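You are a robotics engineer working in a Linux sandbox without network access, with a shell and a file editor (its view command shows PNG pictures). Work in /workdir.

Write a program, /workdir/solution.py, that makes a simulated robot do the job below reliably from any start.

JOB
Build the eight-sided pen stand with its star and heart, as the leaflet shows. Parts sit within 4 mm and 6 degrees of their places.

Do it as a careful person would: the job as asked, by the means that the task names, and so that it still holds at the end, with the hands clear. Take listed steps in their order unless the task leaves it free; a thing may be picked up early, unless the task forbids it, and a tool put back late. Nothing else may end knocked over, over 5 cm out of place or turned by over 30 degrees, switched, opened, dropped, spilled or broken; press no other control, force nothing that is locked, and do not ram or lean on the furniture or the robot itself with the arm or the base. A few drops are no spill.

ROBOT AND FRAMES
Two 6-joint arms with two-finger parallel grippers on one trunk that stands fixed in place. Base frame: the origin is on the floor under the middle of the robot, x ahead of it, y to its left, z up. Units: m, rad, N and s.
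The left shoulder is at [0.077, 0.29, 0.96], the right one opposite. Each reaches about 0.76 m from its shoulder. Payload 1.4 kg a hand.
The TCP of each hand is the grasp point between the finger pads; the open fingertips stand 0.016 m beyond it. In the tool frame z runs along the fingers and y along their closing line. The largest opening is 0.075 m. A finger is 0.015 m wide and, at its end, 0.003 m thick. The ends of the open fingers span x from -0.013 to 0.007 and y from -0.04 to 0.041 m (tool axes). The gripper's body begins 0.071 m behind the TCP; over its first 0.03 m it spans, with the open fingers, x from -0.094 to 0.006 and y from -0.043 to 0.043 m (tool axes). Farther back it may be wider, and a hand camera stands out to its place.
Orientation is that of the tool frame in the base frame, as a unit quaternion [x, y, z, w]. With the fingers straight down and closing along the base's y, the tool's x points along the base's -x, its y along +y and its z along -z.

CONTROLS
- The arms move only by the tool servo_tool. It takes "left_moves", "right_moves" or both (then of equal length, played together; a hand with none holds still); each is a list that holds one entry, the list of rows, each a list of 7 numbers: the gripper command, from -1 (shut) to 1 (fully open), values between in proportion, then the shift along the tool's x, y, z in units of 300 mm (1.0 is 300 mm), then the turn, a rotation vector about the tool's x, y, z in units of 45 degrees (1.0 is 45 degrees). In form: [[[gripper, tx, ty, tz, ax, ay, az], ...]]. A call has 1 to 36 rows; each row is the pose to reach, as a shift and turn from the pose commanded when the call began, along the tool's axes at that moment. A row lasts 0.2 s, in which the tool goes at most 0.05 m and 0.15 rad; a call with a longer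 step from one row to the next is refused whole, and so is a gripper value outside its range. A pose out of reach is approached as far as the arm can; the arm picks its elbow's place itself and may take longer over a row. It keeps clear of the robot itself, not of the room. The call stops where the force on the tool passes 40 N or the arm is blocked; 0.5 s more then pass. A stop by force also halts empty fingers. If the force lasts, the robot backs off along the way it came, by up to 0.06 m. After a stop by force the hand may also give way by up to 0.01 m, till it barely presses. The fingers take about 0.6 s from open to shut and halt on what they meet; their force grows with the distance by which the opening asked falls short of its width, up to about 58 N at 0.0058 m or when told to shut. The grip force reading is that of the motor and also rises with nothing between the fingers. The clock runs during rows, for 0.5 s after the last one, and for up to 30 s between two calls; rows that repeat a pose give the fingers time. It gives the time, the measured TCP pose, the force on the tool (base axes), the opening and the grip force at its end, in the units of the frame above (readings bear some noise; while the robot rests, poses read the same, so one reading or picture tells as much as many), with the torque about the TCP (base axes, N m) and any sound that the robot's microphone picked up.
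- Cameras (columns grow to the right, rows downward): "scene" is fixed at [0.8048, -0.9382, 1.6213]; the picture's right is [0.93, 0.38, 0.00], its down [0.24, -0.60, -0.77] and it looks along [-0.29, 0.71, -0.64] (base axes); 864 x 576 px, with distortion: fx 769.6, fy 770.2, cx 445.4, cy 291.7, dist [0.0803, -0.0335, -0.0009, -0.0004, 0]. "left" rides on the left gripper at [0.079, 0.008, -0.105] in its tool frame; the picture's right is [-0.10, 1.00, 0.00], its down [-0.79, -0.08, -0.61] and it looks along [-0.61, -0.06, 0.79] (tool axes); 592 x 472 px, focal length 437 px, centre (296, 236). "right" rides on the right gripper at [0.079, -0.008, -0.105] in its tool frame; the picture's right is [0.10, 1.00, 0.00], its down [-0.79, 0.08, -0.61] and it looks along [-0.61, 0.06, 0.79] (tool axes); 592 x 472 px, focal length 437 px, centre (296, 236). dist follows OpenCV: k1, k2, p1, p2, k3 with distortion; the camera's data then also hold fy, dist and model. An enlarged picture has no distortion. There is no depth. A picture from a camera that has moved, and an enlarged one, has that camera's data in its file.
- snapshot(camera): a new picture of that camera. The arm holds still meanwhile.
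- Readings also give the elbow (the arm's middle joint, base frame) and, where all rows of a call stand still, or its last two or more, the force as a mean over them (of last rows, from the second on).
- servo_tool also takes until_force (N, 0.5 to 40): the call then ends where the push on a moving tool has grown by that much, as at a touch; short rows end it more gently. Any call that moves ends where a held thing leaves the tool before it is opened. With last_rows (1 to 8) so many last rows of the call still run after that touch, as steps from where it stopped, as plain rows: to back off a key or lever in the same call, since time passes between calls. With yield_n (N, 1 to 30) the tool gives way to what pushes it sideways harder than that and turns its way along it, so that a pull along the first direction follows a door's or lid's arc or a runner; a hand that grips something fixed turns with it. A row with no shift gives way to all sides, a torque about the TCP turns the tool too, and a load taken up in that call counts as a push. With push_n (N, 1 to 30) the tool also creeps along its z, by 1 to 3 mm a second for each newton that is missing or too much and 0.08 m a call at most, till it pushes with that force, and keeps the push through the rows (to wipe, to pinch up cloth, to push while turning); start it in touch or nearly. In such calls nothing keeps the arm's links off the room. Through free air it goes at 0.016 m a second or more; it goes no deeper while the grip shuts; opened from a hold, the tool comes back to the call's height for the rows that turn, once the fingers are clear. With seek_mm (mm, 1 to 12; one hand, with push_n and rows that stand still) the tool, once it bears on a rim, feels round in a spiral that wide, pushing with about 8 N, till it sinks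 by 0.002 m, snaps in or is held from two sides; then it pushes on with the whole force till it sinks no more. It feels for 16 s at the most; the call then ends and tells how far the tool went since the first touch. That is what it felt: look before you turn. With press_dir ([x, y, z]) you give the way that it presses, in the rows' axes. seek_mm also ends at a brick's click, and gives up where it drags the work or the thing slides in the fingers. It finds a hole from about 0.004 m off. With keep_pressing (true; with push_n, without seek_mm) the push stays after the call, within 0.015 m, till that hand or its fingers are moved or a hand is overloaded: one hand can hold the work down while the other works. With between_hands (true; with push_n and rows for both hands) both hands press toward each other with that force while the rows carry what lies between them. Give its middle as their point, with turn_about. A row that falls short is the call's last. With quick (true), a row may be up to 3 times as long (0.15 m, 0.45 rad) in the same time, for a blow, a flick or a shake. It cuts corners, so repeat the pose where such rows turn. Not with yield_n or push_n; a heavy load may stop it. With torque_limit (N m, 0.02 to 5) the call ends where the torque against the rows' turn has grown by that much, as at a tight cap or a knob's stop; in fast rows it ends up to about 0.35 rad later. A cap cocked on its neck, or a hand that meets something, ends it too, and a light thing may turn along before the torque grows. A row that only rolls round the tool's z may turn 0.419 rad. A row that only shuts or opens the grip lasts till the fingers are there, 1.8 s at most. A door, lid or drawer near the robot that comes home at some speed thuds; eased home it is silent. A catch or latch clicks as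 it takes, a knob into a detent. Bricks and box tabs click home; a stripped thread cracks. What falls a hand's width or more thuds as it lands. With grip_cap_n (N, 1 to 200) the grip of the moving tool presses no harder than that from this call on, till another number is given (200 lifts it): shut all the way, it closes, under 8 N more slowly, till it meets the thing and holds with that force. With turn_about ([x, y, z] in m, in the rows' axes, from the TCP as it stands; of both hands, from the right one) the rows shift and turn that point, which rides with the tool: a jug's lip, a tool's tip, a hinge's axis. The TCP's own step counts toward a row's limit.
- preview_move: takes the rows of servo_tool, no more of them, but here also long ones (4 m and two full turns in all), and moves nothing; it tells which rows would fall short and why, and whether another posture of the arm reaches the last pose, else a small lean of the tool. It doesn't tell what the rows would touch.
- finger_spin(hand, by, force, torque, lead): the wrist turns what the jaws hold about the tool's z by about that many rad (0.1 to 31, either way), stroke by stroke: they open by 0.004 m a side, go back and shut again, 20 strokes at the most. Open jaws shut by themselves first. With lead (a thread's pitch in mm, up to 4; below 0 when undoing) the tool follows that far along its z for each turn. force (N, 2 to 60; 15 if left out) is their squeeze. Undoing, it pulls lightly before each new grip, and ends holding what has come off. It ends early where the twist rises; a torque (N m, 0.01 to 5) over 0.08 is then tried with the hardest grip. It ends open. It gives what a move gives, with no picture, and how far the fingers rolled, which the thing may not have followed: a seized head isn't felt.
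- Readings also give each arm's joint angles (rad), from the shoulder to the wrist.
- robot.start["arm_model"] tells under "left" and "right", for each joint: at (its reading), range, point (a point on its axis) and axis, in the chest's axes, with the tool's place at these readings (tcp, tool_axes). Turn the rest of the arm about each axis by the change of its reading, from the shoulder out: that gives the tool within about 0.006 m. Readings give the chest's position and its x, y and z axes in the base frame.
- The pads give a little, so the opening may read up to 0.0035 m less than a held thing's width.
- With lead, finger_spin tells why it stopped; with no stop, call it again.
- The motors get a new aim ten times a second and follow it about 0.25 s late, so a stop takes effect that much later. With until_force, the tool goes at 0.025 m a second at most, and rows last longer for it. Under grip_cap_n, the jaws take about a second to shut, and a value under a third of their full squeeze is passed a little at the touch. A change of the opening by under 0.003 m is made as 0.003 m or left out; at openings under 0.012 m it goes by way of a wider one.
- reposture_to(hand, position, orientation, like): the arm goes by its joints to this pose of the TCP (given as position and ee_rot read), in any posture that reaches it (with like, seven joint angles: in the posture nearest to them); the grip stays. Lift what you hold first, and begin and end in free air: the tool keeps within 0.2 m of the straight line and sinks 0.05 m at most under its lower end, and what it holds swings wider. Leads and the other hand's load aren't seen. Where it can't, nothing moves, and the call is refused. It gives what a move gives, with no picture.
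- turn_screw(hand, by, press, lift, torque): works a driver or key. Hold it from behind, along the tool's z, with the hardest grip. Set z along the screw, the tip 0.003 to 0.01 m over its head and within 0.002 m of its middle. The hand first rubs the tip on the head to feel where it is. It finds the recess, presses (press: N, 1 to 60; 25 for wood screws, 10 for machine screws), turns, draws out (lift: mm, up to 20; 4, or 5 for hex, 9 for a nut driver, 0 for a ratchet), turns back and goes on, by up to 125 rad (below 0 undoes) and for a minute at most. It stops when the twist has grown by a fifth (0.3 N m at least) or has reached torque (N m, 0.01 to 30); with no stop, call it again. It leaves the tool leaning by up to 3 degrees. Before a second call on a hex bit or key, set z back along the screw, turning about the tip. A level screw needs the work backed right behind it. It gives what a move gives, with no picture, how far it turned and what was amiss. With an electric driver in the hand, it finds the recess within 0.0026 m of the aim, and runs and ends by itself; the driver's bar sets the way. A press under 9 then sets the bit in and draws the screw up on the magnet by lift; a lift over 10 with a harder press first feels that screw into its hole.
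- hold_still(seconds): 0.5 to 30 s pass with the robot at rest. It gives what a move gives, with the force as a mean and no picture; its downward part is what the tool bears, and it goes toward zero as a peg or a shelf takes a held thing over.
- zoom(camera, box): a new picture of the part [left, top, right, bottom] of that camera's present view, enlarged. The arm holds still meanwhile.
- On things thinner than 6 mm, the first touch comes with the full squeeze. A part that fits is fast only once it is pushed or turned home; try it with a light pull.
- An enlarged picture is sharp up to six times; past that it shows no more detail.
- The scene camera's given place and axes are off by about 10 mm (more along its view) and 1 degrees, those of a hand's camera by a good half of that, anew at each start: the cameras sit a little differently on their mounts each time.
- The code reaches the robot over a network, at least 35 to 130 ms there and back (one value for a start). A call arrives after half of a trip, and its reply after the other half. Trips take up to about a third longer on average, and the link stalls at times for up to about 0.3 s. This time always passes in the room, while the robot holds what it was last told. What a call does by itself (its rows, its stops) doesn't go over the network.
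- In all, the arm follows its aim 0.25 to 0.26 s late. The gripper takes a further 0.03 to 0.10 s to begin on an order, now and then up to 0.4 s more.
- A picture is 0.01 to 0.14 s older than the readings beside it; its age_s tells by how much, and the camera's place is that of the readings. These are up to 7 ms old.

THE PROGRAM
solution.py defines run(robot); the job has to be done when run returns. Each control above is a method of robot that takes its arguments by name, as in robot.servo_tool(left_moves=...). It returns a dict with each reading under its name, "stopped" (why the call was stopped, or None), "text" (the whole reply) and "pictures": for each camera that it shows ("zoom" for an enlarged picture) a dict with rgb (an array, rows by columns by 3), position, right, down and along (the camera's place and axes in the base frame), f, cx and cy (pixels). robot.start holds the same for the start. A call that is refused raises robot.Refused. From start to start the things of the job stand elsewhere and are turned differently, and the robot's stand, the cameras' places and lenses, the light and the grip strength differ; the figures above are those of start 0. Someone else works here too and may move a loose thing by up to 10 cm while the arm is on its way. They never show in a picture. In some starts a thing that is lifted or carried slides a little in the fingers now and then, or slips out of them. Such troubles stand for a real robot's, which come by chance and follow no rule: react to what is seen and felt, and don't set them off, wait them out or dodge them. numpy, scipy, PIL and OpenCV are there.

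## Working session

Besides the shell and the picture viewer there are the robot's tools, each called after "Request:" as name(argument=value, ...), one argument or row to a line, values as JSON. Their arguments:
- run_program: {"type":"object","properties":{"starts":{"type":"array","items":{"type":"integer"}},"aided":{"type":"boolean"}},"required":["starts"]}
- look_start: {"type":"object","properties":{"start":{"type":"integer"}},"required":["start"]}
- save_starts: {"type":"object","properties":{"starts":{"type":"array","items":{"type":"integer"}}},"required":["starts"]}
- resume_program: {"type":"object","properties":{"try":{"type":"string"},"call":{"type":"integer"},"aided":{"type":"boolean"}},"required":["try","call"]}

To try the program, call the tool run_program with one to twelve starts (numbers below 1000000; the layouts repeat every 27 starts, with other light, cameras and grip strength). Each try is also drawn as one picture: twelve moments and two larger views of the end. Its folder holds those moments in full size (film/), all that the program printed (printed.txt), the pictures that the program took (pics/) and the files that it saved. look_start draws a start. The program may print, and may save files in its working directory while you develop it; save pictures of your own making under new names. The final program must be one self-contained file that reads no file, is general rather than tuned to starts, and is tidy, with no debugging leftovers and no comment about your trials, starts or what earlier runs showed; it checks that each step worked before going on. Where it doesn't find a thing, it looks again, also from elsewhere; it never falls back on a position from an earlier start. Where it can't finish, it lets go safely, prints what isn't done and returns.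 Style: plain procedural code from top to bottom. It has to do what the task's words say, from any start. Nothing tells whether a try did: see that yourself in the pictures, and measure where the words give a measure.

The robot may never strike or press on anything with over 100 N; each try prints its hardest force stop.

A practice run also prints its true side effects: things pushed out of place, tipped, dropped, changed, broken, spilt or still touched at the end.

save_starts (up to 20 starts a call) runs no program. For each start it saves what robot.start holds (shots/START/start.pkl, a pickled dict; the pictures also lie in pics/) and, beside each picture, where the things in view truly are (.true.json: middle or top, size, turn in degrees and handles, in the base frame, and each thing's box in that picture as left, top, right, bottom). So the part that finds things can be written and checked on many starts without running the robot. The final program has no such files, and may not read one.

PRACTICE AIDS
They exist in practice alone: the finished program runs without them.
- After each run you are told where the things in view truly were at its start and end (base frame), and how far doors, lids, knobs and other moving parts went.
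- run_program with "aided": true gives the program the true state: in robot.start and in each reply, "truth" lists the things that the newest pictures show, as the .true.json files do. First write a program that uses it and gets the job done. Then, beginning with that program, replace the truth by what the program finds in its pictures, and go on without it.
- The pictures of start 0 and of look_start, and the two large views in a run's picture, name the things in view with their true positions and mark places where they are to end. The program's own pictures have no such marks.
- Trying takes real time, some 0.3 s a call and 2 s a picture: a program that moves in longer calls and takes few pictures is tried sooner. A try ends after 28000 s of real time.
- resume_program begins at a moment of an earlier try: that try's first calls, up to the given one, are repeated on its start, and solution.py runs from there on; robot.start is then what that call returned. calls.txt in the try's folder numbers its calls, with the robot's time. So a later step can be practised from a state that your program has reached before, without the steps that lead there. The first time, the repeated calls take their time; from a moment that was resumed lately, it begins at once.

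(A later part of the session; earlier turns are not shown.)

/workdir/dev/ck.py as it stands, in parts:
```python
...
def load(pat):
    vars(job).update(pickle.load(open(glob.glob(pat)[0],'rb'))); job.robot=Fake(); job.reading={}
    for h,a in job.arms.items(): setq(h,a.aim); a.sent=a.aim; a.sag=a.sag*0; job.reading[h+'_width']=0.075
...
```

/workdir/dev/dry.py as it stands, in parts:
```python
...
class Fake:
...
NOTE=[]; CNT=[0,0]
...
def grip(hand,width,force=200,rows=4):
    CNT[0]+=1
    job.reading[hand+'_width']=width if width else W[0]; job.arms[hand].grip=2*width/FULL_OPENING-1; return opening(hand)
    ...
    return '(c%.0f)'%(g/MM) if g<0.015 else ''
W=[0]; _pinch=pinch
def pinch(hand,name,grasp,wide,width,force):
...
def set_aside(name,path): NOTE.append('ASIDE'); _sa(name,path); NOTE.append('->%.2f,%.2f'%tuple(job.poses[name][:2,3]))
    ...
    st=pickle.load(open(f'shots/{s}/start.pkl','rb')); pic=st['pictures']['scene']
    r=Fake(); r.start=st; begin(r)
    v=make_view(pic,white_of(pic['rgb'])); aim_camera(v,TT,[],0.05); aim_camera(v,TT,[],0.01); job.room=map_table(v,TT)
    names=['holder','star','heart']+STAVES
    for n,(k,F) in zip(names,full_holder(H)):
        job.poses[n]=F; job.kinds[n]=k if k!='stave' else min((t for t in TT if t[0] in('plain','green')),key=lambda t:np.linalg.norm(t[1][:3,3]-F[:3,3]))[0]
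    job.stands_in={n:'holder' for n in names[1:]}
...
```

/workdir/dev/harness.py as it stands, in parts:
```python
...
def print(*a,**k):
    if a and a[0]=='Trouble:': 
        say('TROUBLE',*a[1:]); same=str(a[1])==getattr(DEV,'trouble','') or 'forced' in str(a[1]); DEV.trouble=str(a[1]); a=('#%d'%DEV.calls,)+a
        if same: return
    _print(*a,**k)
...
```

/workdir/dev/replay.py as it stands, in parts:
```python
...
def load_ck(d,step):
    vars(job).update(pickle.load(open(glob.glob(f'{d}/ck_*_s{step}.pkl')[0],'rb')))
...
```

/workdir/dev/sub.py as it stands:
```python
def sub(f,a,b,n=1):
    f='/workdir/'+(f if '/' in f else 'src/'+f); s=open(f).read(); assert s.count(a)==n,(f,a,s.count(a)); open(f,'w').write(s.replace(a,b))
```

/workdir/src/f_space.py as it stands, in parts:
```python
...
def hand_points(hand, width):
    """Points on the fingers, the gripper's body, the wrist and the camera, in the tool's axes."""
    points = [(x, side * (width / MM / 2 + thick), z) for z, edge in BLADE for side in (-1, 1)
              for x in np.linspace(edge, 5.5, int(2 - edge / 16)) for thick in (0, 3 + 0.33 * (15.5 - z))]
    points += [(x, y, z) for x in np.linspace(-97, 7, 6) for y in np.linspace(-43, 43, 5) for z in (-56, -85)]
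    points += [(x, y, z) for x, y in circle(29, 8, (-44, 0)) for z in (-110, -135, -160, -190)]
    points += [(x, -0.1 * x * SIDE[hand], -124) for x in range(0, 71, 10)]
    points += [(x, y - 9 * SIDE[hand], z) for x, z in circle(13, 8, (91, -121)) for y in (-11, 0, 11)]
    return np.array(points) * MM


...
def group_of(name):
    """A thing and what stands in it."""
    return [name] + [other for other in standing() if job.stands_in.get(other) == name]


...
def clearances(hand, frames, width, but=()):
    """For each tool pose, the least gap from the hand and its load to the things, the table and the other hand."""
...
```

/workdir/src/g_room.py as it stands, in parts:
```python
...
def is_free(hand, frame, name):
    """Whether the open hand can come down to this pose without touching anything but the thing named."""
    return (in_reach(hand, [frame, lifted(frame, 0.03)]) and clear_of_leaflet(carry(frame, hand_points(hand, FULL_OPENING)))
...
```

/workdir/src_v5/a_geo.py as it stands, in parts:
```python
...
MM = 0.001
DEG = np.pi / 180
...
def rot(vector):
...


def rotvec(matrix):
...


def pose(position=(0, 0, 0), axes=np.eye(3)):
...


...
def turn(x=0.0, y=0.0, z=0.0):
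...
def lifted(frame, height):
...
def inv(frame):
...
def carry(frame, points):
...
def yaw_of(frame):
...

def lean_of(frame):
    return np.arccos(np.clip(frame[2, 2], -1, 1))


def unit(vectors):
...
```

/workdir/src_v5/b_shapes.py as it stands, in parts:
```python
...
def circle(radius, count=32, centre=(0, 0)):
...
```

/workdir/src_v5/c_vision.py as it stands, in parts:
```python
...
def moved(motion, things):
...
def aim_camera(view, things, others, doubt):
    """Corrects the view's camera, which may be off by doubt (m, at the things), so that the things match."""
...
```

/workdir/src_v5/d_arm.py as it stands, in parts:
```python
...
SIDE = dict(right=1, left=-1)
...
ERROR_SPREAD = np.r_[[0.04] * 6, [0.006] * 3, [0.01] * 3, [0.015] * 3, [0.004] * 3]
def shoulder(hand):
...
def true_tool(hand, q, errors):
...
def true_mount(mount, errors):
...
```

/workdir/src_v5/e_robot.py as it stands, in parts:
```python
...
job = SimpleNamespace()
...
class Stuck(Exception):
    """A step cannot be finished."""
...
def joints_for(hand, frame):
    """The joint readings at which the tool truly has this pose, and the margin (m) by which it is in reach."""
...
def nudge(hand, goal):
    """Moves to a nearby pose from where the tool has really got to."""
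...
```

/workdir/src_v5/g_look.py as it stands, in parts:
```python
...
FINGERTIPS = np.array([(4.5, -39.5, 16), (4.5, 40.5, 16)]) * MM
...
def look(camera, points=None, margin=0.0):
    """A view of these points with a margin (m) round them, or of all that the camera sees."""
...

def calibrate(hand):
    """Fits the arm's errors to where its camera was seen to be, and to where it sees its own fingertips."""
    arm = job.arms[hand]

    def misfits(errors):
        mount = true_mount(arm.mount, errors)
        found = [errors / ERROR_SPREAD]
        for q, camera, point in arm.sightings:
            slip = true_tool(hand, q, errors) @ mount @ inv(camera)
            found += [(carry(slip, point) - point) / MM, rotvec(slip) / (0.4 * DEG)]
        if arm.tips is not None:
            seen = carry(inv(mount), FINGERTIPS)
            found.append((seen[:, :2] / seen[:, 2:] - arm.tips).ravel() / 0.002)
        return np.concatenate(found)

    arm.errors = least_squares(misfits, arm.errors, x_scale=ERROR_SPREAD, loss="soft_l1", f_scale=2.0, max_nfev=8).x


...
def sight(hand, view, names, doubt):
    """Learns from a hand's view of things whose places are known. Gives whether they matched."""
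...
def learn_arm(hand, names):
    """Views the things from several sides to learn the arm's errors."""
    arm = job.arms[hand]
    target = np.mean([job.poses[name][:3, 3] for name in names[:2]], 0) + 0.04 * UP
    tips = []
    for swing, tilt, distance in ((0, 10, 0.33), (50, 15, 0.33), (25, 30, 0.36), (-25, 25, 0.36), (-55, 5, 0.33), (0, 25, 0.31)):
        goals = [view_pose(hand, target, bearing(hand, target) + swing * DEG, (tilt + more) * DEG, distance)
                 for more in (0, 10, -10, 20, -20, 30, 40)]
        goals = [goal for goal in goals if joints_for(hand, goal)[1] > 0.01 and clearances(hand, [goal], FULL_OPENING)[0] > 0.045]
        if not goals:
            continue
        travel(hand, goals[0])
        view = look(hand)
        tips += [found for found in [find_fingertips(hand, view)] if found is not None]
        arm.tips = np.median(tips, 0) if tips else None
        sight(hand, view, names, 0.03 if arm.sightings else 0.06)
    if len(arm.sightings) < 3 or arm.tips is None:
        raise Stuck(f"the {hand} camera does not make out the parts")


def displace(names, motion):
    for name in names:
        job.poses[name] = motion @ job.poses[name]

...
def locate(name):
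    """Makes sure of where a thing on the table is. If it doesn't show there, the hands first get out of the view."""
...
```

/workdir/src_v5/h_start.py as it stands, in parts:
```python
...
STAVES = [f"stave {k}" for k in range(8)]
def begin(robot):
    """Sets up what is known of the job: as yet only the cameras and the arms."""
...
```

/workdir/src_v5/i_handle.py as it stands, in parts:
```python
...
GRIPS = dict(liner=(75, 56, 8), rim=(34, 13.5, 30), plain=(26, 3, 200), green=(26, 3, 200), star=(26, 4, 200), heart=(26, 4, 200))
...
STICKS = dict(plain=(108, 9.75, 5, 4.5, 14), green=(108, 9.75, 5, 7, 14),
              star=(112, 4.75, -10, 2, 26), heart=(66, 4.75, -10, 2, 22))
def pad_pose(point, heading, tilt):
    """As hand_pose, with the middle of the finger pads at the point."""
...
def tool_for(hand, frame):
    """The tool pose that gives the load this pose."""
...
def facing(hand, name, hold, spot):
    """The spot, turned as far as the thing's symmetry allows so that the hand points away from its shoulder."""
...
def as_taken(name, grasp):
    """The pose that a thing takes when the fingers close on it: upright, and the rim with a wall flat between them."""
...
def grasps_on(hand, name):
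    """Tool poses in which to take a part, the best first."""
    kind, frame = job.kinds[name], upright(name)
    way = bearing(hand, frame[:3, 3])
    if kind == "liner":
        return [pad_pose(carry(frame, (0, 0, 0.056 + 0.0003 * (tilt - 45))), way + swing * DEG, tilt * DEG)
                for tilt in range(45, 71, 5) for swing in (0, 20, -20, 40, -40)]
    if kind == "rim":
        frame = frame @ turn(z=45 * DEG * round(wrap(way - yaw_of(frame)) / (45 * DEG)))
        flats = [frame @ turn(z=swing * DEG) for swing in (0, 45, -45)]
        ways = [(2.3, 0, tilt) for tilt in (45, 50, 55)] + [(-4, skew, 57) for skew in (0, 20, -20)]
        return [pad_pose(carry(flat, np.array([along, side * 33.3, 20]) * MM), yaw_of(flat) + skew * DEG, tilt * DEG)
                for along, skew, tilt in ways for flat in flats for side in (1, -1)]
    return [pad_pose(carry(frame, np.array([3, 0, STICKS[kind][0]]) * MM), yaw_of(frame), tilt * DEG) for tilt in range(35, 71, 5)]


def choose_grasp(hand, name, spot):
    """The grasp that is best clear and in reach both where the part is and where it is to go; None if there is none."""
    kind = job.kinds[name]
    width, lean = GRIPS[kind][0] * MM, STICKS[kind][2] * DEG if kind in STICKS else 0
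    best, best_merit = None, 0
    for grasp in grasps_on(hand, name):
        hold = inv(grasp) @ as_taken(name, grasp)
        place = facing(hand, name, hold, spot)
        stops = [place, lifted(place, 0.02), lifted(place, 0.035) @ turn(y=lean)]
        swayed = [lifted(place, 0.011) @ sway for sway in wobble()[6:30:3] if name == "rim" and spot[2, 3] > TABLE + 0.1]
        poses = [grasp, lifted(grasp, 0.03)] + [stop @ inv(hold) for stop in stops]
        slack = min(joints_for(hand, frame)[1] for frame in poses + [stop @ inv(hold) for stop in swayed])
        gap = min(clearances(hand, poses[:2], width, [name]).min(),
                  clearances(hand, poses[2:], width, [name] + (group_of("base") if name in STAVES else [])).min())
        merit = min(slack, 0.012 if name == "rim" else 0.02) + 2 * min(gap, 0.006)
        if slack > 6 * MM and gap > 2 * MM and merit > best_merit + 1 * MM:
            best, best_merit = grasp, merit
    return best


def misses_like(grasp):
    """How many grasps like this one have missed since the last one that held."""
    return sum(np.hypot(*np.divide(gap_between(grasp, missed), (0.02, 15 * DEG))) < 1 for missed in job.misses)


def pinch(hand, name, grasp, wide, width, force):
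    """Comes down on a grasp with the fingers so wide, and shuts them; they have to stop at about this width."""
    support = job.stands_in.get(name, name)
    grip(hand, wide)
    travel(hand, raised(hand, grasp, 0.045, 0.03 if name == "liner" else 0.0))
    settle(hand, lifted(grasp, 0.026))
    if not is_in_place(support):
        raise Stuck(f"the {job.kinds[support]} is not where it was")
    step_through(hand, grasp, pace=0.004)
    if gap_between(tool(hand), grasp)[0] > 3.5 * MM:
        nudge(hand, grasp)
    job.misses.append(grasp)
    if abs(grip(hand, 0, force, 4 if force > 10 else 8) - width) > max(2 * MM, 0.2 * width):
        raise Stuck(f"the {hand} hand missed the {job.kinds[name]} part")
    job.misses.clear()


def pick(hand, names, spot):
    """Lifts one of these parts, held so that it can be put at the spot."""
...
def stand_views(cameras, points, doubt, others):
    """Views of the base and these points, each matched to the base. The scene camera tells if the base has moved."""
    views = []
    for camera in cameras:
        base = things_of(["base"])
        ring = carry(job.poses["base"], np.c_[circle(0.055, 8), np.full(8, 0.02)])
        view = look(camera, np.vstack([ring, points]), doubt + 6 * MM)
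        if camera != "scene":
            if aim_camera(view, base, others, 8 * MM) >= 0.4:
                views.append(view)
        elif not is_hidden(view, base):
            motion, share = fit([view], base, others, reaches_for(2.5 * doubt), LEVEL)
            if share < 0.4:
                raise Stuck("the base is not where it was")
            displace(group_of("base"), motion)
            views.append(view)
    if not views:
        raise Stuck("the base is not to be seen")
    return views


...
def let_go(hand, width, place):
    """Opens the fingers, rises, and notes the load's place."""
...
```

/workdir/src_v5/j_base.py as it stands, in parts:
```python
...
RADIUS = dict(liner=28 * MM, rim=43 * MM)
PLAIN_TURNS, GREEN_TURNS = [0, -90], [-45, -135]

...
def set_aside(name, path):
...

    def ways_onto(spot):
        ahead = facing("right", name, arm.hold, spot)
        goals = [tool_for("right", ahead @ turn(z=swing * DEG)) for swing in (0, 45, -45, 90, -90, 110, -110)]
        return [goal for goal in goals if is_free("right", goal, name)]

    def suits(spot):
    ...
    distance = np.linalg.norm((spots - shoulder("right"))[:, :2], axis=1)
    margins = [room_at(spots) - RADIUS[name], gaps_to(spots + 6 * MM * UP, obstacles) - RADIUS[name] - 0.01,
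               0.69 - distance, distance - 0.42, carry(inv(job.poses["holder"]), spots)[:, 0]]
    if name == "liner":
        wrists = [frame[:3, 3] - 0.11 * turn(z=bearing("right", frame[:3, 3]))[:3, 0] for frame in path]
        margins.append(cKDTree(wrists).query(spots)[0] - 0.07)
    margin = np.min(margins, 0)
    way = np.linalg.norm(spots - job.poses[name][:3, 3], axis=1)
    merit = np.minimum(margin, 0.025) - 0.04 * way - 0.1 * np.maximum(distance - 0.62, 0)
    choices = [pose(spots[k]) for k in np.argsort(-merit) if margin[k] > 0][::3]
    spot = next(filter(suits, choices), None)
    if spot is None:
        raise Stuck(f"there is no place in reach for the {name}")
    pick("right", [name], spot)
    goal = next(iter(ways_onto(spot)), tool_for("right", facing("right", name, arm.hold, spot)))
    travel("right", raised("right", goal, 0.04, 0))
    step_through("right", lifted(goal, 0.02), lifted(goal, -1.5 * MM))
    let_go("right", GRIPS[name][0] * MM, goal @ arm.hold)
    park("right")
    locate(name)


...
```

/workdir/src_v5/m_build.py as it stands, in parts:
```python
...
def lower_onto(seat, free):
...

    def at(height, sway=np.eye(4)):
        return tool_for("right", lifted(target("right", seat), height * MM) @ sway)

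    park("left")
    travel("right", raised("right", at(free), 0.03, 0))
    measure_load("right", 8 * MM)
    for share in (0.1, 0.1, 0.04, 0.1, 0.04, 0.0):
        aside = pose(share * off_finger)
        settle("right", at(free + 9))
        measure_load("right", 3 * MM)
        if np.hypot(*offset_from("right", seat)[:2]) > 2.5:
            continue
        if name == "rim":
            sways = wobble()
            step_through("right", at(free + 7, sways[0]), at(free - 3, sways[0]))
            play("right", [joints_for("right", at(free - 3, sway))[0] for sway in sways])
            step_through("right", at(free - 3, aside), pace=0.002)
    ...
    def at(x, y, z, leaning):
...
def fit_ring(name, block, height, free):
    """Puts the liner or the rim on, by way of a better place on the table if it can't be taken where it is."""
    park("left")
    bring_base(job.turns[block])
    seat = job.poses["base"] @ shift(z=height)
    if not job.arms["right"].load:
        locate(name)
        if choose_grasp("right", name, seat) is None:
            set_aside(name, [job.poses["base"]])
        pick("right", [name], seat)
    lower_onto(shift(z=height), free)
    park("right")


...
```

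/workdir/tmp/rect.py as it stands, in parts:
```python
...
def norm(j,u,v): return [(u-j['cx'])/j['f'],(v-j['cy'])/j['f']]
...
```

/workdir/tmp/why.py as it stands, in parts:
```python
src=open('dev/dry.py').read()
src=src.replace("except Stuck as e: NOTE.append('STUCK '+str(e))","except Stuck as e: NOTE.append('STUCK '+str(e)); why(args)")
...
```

```bash
cd /workdir && python3 - <<'E'
exec(open('/workdir/dev/sub.py').read())
# hand model
sub('f_space.py','''    points += [(x, y - 9 * SIDE[hand], z) for x, z in circle(13, 8, (91, -121)) for y in (-11, 0, 11)]
''','''    points += [(91, -9 * SIDE[hand], -121) + rot((0, -37.7 * DEG, 0)) @ spot for spot in product((-10, 0, 10), repeat=3)]
''')
sub('a_geo.py','''def lean_of(frame):''','''def tilt_of(tool_pose):
    """How far the fingers lean from straight down."""
    return np.arccos(np.clip(-tool_pose[2, 2], -1, 1))


def lean_of(frame):''')
# grasps
sub('i_handle.py','[(-4, skew, 57) for skew','[(-4, skew, 55) for skew')
sub('i_handle.py','''    return [pad_pose(carry(frame, np.array([3, 0, STICKS[kind][0]]) * MM), yaw_of(frame), tilt * DEG) for tilt in range(35, 71, 5)]
''','''    spot = carry(frame, np.array([3, 0, STICKS[kind][0]]) * MM)
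    return [pad_pose(spot, yaw_of(frame), tilt * DEG) for tilt in (*range(35, 71, 5), 47.5)]
''')
sub('i_handle.py','''        merit = min(slack, 0.012 if name == "rim" else 0.02) + 2 * min(gap, 0.006)
''','''        merit = (min(slack, 0.012 if name == "rim" else 0.02) + 2 * min(gap, 0.006)) / (1 + misses_like(grasp) // 2)
''')
sub('i_handle.py','''    """How many grasps like this one have missed since the last one that held."""''','''    """How many grasps like this one have failed since the last one that held."""''')
sub('i_handle.py','''    support = job.stands_in.get(name, name)
    grip(hand, wide)
''','''    support = job.stands_in.get(name, name)
    job.misses.append(grasp)
    grip(hand, wide)
''')
sub('i_handle.py','''        nudge(hand, grasp)
    job.misses.append(grasp)
''','''        nudge(hand, grasp)
''')
# second view
sub('i_handle.py','''    """Views of the base and these points, each matched to the base. The scene camera tells if the base has moved."""''',
'''    """Views of the base and these points, each matched to the base.

    The scene camera tells if the base has moved. If it has not, yet a hand's view misses it, that arm's errors are learnt anew.
    """''')
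sub('i_handle.py','''        ring = carry(job.poses["base"], np.c_[circle(0.055, 8), np.full(8, 0.02)])
        view = look(camera, np.vstack([ring, points]), doubt + 6 * MM)
        if camera != "scene":
            if aim_camera(view, base, others, 8 * MM) >= 0.4:
                views.append(view)
''','''        wanted = np.vstack([carry(job.poses["base"], np.c_[circle(0.055, 8), np.full(8, 0.02)]), points])
        view = look(camera, wanted, doubt + 6 * MM)
        if camera != "scene":
            share = aim_camera(view, base, others, 8 * MM)
            if share < 0.4 and views and sight(camera, look(camera), ["base", "holder"], 0.06):
                view = look(camera, wanted, doubt + 6 * MM)
                share = aim_camera(view, base, others, 8 * MM)
            if share >= 0.4:
                views.append(view)
''')
# calibration
sub('g_look.py','''def calibrate(hand):''','''def misfit_of(hand, sighting, errors):
    """How far the camera was seen to be from where these errors put it, as shifts and turns in units of their usual size."""
    q, camera, point = sighting
    slip = true_tool(hand, q, errors) @ true_mount(job.arms[hand].mount, errors) @ inv(camera)
    return np.r_[(carry(slip, point) - point) / MM, rotvec(slip) / (0.4 * DEG)]


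def calibrate(hand):''')
sub('g_look.py','''        mount = true_mount(arm.mount, errors)
        found = [errors / ERROR_SPREAD]
        for q, camera, point in arm.sightings:
            slip = true_tool(hand, q, errors) @ mount @ inv(camera)
            found += [(carry(slip, point) - point) / MM, rotvec(slip) / (0.4 * DEG)]
        if arm.tips is not None:
            seen = carry(inv(mount), FINGERTIPS)
''','''        found = [errors / ERROR_SPREAD] + [misfit_of(hand, sighting, errors) for sighting in arm.sightings]
        if arm.tips is not None:
            seen = carry(inv(true_mount(arm.mount, errors)), FINGERTIPS)
''')
sub('g_look.py','''    """Views the things from several sides to learn the arm's errors."""''','''    """Views the things from several sides to learn the arm's errors. A view that disagrees with the rest is left out."""''')
sub('g_look.py','''        raise Stuck(f"the {hand} camera does not make out the parts")
''','''        raise Stuck(f"the {hand} camera does not make out the parts")
    misfits = [np.linalg.norm(misfit_of(hand, sighting, arm.errors)) for sighting in arm.sightings]
    if max(misfits) > 6 and len(misfits) > 3:
        del arm.sightings[np.argmax(misfits)]
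        calibrate(hand)
''')
# setting aside
sub('j_base.py','''PLAIN_TURNS, GREEN_TURNS''','''# How far the fingers may lean at a part on the table, with the hand's camera still clear of it.
FLATTEST = dict(liner=66 * DEG, rim=56 * DEG)
PLAIN_TURNS, GREEN_TURNS''')
sub('j_base.py','''    def ways_onto(spot):
        ahead = facing("right", name, arm.hold, spot)
        goals = [tool_for("right", ahead @ turn(z=swing * DEG)) for swing in (0, 45, -45, 90, -90, 110, -110)]
        return [goal for goal in goals if is_free("right", goal, name)]
''','''    def way_onto(spot, swing=0):
        goal = tool_for("right", facing("right", name, arm.hold, spot) @ turn(z=swing * DEG))
        lean = max(tilt_of(goal) - FLATTEST[name], 0)
        return lifted(spot @ turn(*lean * goal[:3, 1]) @ inv(spot) @ goal, RADIUS[name] * np.sin(lean))

    def ways_onto(spot):
        goals = [way_onto(spot, swing) for swing in (0, 45, -45, 90, -90, 110, -110)]
        return [goal for goal in goals if is_free("right", goal, name)]
''')
sub('j_base.py','''    merit = np.minimum(margin, 0.025) - 0.04 * way - 0.1 * np.maximum(distance - 0.62, 0)
''','''    camera_to_stand = np.linalg.norm(spots - 0.14 * unit((spots - shoulder("right")) * (1, 1, 0)) - job.focus, axis=1)
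    merit = (np.minimum(margin, 0.025) - 0.04 * way - 0.1 * np.maximum(distance - 0.62, 0)
             - 0.5 * np.maximum(0.1 - camera_to_stand, 0))
''')
sub('j_base.py','''    goal = next(iter(ways_onto(spot)), tool_for("right", facing("right", name, arm.hold, spot)))
''','''    goal = next(iter(ways_onto(spot)), way_onto(spot))
''')
sub('j_base.py','''    let_go("right", GRIPS[name][0] * MM, goal @ arm.hold)
''','''    let_go("right", GRIPS[name][0] * MM, spot @ turn(z=yaw_of(goal @ arm.hold)))
''')
# rings
sub('m_build.py','''        aside = pose(share * off_finger)
''','''        if tilt_of(at(0)) > 75 * DEG:
            raise Stuck(f"the {name} has turned in the fingers")
        aside = pose(share * off_finger)
''')
sub('m_build.py','''    """Puts the liner or the rim on, by way of a better place on the table if it can't be taken where it is."""''',
'''    """Puts the liner or the rim on.

    It goes by way of a better place on the table if it can't be taken well where it is, or is still held after a mishap.
    """''')
sub('m_build.py','''    if not job.arms["right"].load:
        locate(name)
        if choose_grasp("right", name, seat) is None:
            set_aside(name, [job.poses["base"]])
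        pick("right", [name], seat)
''','''    grasp = None
    if not job.arms["right"].load:
        locate(name)
        grasp = choose_grasp("right", name, seat)
    if grasp is None or tilt_of(grasp) > FLATTEST[name]:
        set_aside(name, [job.poses["base"]])
    pick("right", [name], seat)
''')
# dry run with each layout's joint offsets
sub('dev/dry.py',"r=Fake(); r.start=st; begin(r)","""r=Fake(); r.start=st; begin(r)
    for f in sorted(glob.glob('runs/0[3-6]*/ck_*_s1.pkl'),reverse=True):
        if int(f.split('/')[1].split('start')[1])%27==s%27:
            for h,a in pickle.load(open(f,'rb'))['arms'].items(): job.arms[h].errors[:6]=a.errors[:6]
            break""")
sub('dev/dry.py',"W=[0]; _pinch=pinch","""_cg=choose_grasp
def choose_grasp(hand,name,spot):
    g=_cg(hand,name,spot)
    if g is not None:
        kind=job.kinds[name]; width,lean=GRIPS[kind][0]*MM,STICKS[kind][2]*DEG if kind in STICKS else 0
        hold=inv(g)@as_taken(name,g); place=facing(hand,name,hold,spot); P=[g,lifted(g,0.03)]+[x@inv(hold) for x in (place,lifted(place,0.02),lifted(place,0.035)@turn(y=lean))]
        sl=min(joints_for(hand,f)[1] for f in P); gp=min(clearances(hand,P[:2],width,[name]).min(),clearances(hand,P[2:],width,[name]+(group_of('base') if name in STAVES else [])).min())
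        if sl<0.010 or gp<0.004: NOTE.append('[%s t%.0f s%.0f g%.0f]'%(name,tilt_of(g)/DEG,sl/MM,gp/MM))
    return g
W=[0]; _pinch=pinch""")
E
python3 - <<'E'
import os; os.chdir('/workdir')
exec(open('dev/replay.py').read())
np.set_printoptions(precision=2)
P=hand_points('right',0.03)[-27:]/MM; print(P[P[:,0].argmax()],P[P[:,2].argmax()],P[:,1].min(),P[:,1].max())
load_ck('runs/073_start346',1); arm=job.arms['right']
m=[np.linalg.norm(misfit_of('right',s,arm.errors)) for s in arm.sightings]; print(np.array(m)); del arm.sightings[np.argmax(m)]
for k in range(2): calibrate('right'); print(arm.errors[:6]/DEG,arm.errors[12:15]/MM)
R=[]
for f in sorted(glob.glob('runs/0[3-6]*/ck_*_s1.pkl')):
    vars(job).update(pickle.load(open(f,'rb')))
    for h,a in job.arms.items(): R.append(max(np.linalg.norm(misfit_of(h,s,a.errors)) for s in a.sightings))
print(len(R),np.sort(R)[-5:])
E
export OMP_NUM_THREADS=1 OPENBLAS_NUM_THREADS=1; (timeout 500 python3 dev/dry.py 0 1 2 3 4 5 6 7 8 9 10 11 12 13 > tmp/dryA.txt 2>&1 &) ; timeout 500 python3 dev/dry.py 14 15 16 17 18 19 344 345 346 401 402 403 404 > tmp/dryB.txt 2>&1; sleep 15; cat tmp/dryA.txt tmp/dryB.txt | sed -E 's/s[0-7]:[0-9]+\/-?[0-9]+e?\|/./g; s/s[0-7]:[0-9]+\/-?[0-9]+e? //g; s/\|star:[-0-9\/]+\|hear:[-0-9\/]+\|\|.*//'
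```

```text
[ 105.03  -19.   -122.8 ] [  92.8   -19.   -106.97] -19.0 1.0
[ 2.33  3.61 14.57  1.93  3.42]
[-0.52 -0.54 -1.39 -2.82  0.35  3.71] [-18.01  12.32 -10.49]
[-0.52 -0.54 -1.39 -2.82  0.35  3.71] [-18.01  12.32 -10.49]
202 [2.56 2.63 2.85 2.87 3.24]
0 y40 base:35/61|line:45/0|........rim:45/-24
1 y10 ASIDE line:45/0 ->0.55,-0.19 base:35/0|line:45/0|........rim:45/10
2 y-30 base:35/0|line:45/0|........rim:45/-6
3 y-0 base:35/0|line:50/0|........rim:45/5
4 y-30 base:45/45|[liner t70 s8 g4] ASIDE [liner t70 s8 g4] [liner t70 s8 g4] line:70/0(c8) ->0.59,-0.14 line:45/0|........rim:45/-16
5 y-20 ASIDE rim:45/14 ->0.55,-0.26 base:40/0|line:45/0|..s1:45/-65(c13) ......rim:45/-8
6 y-30 ASIDE line:45/0 ->0.68,-0.29 base:35/0|line:45/0|........[rim t50 s8 g6] [rim t50 s8 g6] rim:50/1
7 y-30 base:35/46|ASIDE line:70/-20 ->0.65,-0.11 line:45/0|........rim:45/-11
8 y20 base:35/0|line:55/0|..s1:45/-68(c13) ......rim:45/-20
9 y-30 ASIDE line:45/0 ->0.61,-0.17 base:50/0|line:45/0|..s2:45/-59(c13) ......[rim t55 s14 g4] [rim t55 s14 g4] rim:55/-13
10 y-30 base:35/0|line:45/0|........rim:45/-1
11 y-20 ASIDE line:45/0 ->0.58,-0.28 base:35/-15|line:45/0|..s1:45/-65(c13) ......rim:45/16
12 y10 ASIDE line:45/0 ->0.67,-0.14 base:35/61 base:35/0|line:45/0|........rim:45/-19
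13 y-10 ASIDE line:45/0 ->0.53,-0.23 base:35/46(c10)|line:45/0|........rim:45/-25
14 y-30 base:35/30|line:45/0|........rim:45/-8
15 y-30 ASIDE rim:45/-1 ->0.70,-0.32 base:50/-15|line:45/0|........rim:45/-1
16 y20 ASIDE line:45/0 ->0.53,-0.23 base:35/0|line:45/0|........rim:45/7
17 y-10 ASIDE line:45/0 ->0.65,-0.11 base:35/0|line:45/0|........rim:45/17
18 y-30 base:40/0|line:60/0(c12)|........rim:45/12
19 y-10 base:35/0|line:45/0|........rim:45/17
344 y-10 ASIDE rim:45/13 ->0.58,0.11 base:35/0|ASIDE STUCK there is no place in reach for the liner [23, 260] 13s
345 y-0 base:35/0|line:60/0|..ASIDE rim:45/3 ->0.65,-0.13 ......rim:45/-19
346 y10 ASIDE rim:45/12 ->0.61,-0.22 base:45/45|line:45/0|....s2:45/-65e(c14) ....rim:45/-12
401 y-30 base:35/-15|line:55/0|..s1:45/-71(c14) ......rim:45/-21
402 y-10 base:35/0|line:55/0|........rim:45/15
403 y-30 ASIDE line:45/0 ->0.71,-0.25 base:55/-30|line:45/0|........rim:45/-10
404 y-30 ASIDE rim:45/36 ->0.64,-0.23 base:35/-15|line:45/0|..s1:45/-66(c13) ......rim:45/-10
```

```bash
cd /workdir && ls && ls src dev tmp | head -150 && wc -l src/* solution.py
```

```text
dev
final_v1.py
final_v2.py
final_v3.py
final_v4.py
final_v5.py
pics
runs
shots
solution.py
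src
src_before_tipped
src_v5
start0
tmp
dev:
base0.py
build.py
ck.py
dry.py
ed.py
errs.py
geo1.py
geo2.py
geo3.py
harness.py
kin.py
kp.py
lib.py
mont.py
pics.py
replay.py
shares.py
sub.py
sum.py
t1.py
taps.py
z1.py
zc.py

src:
a_geo.py
b_shapes.py
c_vision.py
d_arm.py
e_robot.py
f_space.py
g_look.py
g_room.py
h_start.py
i_handle.py
j_base.py
k_fallen.py
m_build.py
y_run.py

tmp:
a.png
a.py
b.png
b.py
boss.py
c.py
c344.py
cal1.py
cal12.pkl
cal2.py
cal3.py
cams.py
carry.py
cnt.py
col.py
dev_v5.py
drop.py
drops.py
dry0.txt
dry1.txt
dry2.txt
dry3.txt
dryA.txt
dryB.txt
dry_0.txt
dry_12.txt
dry_16.txt
dry_4.txt
dry_8.txt
e.py
e1.py
err12.pkl
exp242.py
exp49.py
f.py
force_drop.py
fr.py
g.pkl
geo.py
hand.py
hid.py
hid2.py
ins.py
judge.py
judge2.py
keep.py
leaflet.png
lean.py
lg.sh
links.py
m.png
m1.png
mm.py
mv.py
nk.py
o.py
oor.py
pp.py
probe.py
reach.py
rect.py
rel.py
sag.py
sag2.py
sag3.py
seq.py
src_ctx3
src_v4
t.py
t1.py
t2.py
t3.py
t4.py
t5.py
t6.py
tip.py
tipdrop.py
tries.py
views.py
why.py
wr.py
x1.py
x2.py
    81 src/a_geo.py
   101 src/b_shapes.py
   270 src/c_vision.py
    68 src/d_arm.py
   158 src/e_robot.py
   107 src/f_space.py
   204 src/g_look.py
    42 src/g_room.py
    73 src/h_start.py
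   188 src/i_handle.py
   219 src/j_base.py
   195 src/k_fallen.py
   284 src/m_build.py
    11 src/y_run.py
  1965 solution.py
  3966 total
```

```bash
cd /workdir; cat src/a_geo.py src/b_shapes.py
```

```text
"""Builds the eight-sided pen stand: liner, four plain staves, four green staves, rim, star and heart.

The parts are found by matching their shapes with the pictures. The right hand slides and turns the base and fits the
liner and the rim; the left hand sets the staves, the star and the heart. The job begins at run(), at the end of the file.
"""

from itertools import product
from types import SimpleNamespace

import cv2
import numpy as np
from scipy.optimize import least_squares
from scipy.spatial import cKDTree
from scipy.spatial.transform import Rotation

MM = 0.001
DEG = np.pi / 180
UP = np.array([0.0, 0.0, 1.0])


# ---------------------------------------------------------------- poses

def rot(vector):
    return Rotation.from_rotvec(vector).as_matrix()


def rotvec(matrix):
    return Rotation.from_matrix(matrix[:3, :3]).as_rotvec()


def pose(position=(0, 0, 0), axes=np.eye(3)):
    result = np.eye(4)
    result[:3, :3] = axes
    result[:3, 3] = position
    return result


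def shift(x=0.0, y=0.0, z=0.0):
    return pose((x, y, z))


def turn(x=0.0, y=0.0, z=0.0):
    return pose(axes=rot((x, y, z)))


def lifted(frame, height):
    return shift(z=height) @ frame


def inv(frame):
    return np.linalg.inv(frame)


def carry(frame, points):
    return np.asarray(points) @ frame[:3, :3].T + frame[:3, 3]


def wrap(angle, period=2 * np.pi):
    return (angle + period / 2) % period - period / 2


def yaw_of(frame):
    return np.arctan2(frame[1, 0], frame[0, 0])


def heading_of(tool_pose):
    """The level direction in which the fingers lean."""
    return np.arctan2(-tool_pose[0, 1], tool_pose[1, 1])


def tilt_of(tool_pose):
    """How far the fingers lean from straight down."""
    return np.arccos(np.clip(-tool_pose[2, 2], -1, 1))


def lean_of(frame):
    return np.arccos(np.clip(frame[2, 2], -1, 1))


def unit(vectors):
    return vectors / np.maximum(np.linalg.norm(vectors, axis=-1, keepdims=True), 1e-12)


# ---------------------------------------------------------------- shapes of the parts (outlines in mm)

OTHER, DARK, MAGENTA, PINK, RED, WOOD, PALE, YELLOW, GREEN, STRIPED, EITHER = range(11)
SHOWS_AS = np.eye(11, dtype=np.float32)
SHOWS_AS[STRIPED, [WOOD, PALE, YELLOW]] = SHOWS_AS[EITHER, [PALE, GREEN]] = 1
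SHOWS_AS[WOOD, PALE] = SHOWS_AS[PALE, WOOD] = 0.4
SHOWS_AS[MAGENTA, PINK] = 0.6
SHOWS_AS[PINK, MAGENTA] = SHOWS_AS[PINK, RED] = 0.2
STANDING = turn(x=90 * DEG)
ON_SIDE = shift(36 * MM, 0, 28 * MM) @ turn(y=-90 * DEG)


def prism(outline, low, high, colour, frame=np.eye(4)):
    """A convex solid: its bounding planes, and points along its edges with their directions."""
    outline = np.asarray(outline, float) * MM
    low, high = low * MM, high * MM
    sides = np.roll(outline, -1, 0) - outline
    normals = unit(sides[:, ::-1] * [1, -1])
    normals *= np.sign(((outline - outline.mean(0)) * normals).sum())
    planes = np.r_[np.c_[normals, np.zeros(len(outline)), -(normals * outline).sum(1)],
                   [[0, 0, 1, -high], [0, 0, -1, low]]]
    edges = [(np.r_[corner, z], np.r_[side, 0]) for corner, side in zip(outline, sides) for z in (low, high)]
    edges += [(np.r_[corner, low], (high - low) * UP) for corner in outline]
    points, ways = [], []
    for start, way in edges:
        count = max(1, round(np.linalg.norm(way) / (2.5 * MM)))
        points += [start + way * (k + 0.5) / count for k in range(count)]
        ways += [way] * count
    points = carry(frame, points)
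    middle = (points.min(0) + points.max(0)) / 2
    return dict(planes=planes @ inv(frame), points=points, ways=unit(np.array(ways)) @ frame[:3, :3].T,
                middle=middle, radius=np.linalg.norm(points - middle, axis=1).max() + 2 * MM, colour=colour)


def box(x0, x1, y0, y1):
    return [(x0, y0), (x1, y0), (x1, y1), (x0, y1)]


def circle(radius, count=32, centre=(0, 0)):
    angles = (np.arange(count) + 0.5) * 2 * np.pi / count
    return np.c_[np.cos(angles), np.sin(angles)] * radius + centre


def octagon_wall(inner, outer, low, high, colour):
    slope = np.tan(22.5 * DEG)
    side = [(inner, -inner * slope), (outer, -outer * slope), (outer, outer * slope), (inner, inner * slope)]
    return [prism(side, low, high, colour, turn(z=k * 45 * DEG)) for k in range(8)]


def base_shape():
    """The origin lies on the table, under the middle of the ring; the block lies toward -x."""
    post = [(29.3, 10.15), (34.8, 10.15), (34.8, 14.41), (31.78, 17.43), (27.9, 13.54)]
    return ([prism(box(-104, 52, -52, 52), 0, 13.6, STRIPED), prism(box(-94, -62, -42, 42), 13.6, 29.6, WOOD),
             prism(circle(29.3 / np.cos(22.5 * DEG), 8), 13.6, 29.6, WOOD),
             prism(circle(24.5, 16), 29.6, 37.8, WOOD), prism(circle(21.7, 16), 37.8, 41.4, WOOD)]
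            + [prism(post, 13.6, 29.6, WOOD, turn(z=k * 45 * DEG)) for k in range(8)]
            + octagon_wall(34.8, 42, 13.6, 29.6, MAGENTA))


def stave_shape(colour, width=19.5, thick=4, length=114):
    """The origin is the middle of the foot; the faces look along y."""
    radius = width / 4
    angles = np.linspace(0, np.pi, 6)
    stick = np.r_[[(-radius, 0), (radius, 0)], np.c_[np.cos(angles), np.sin(angles)] * radius + (0, length - radius)]
    return [prism(stick + (side * radius, 0), -thick / 2, thick / 2, colour, STANDING) for side in (-1, 1)]


def star_shape():
    tips = [26.8 * np.array([np.sin(a), np.cos(a)]) for a in np.arange(5) * 72 * DEG]
    dips = [11.5 * np.array([np.sin(a), np.cos(a)]) for a in (np.arange(5) * 72 + 36) * DEG]
    return [prism(box(-4.75, 4.75, 0, 105), -1, 1, PALE, STANDING)] + [
        prism(np.array([(0, 0), dips[k - 1], tips[k], dips[k]]) + (0, 110.2), -2.5, 2.5, YELLOW, STANDING)
        for k in range(5)]


def heart_shape():
    lobe = np.array([(0, 42), (13, 54), (18.5, 62), (19.5, 68), (17, 74.5), (10, 77), (3.5, 74.5), (0, 69)])
    return [prism(box(-4.75, 4.75, 0, 55), -1, 1, PALE, STANDING)] + [
        prism(lobe * (side, 1), -2.5, 2.5, RED, STANDING) for side in (-1, 1)]


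SHAPES = dict(base=base_shape(), holder=[prism(box(-52, 52, -112, 112), 0, 20, WOOD)],
              liner=[prism(circle(28.05, 40), 0, 72, PINK)], tipped=[prism(circle(28.05, 40), 0, 72, PINK, ON_SIDE)],
              rim=octagon_wall(26.5, 36, 11, 17.6, MAGENTA) + octagon_wall(36, 40, 0, 17.5, MAGENTA),
              plain=stave_shape(PALE), green=stave_shape(GREEN), stave=stave_shape(EITHER),
              star=star_shape(), heart=heart_shape())

TABLE = 0.74
HOLDER_SLOTS = [(x, y) for x in (27, -27) for y in (-92, -46, 0, 46)]
SLOUCH = turn(x=-2.7 * DEG)


def in_holder(x, y):
    return shift(x * MM, (y + 0.3) * MM, 6 * MM) @ SLOUCH


def full_holder(frame):
    return ([("holder", frame), ("star", frame @ in_holder(-30, 96)), ("heart", frame @ in_holder(30, 96))]
            + [("stave", frame @ in_holder(*slot)) for slot in HOLDER_SLOTS])
```

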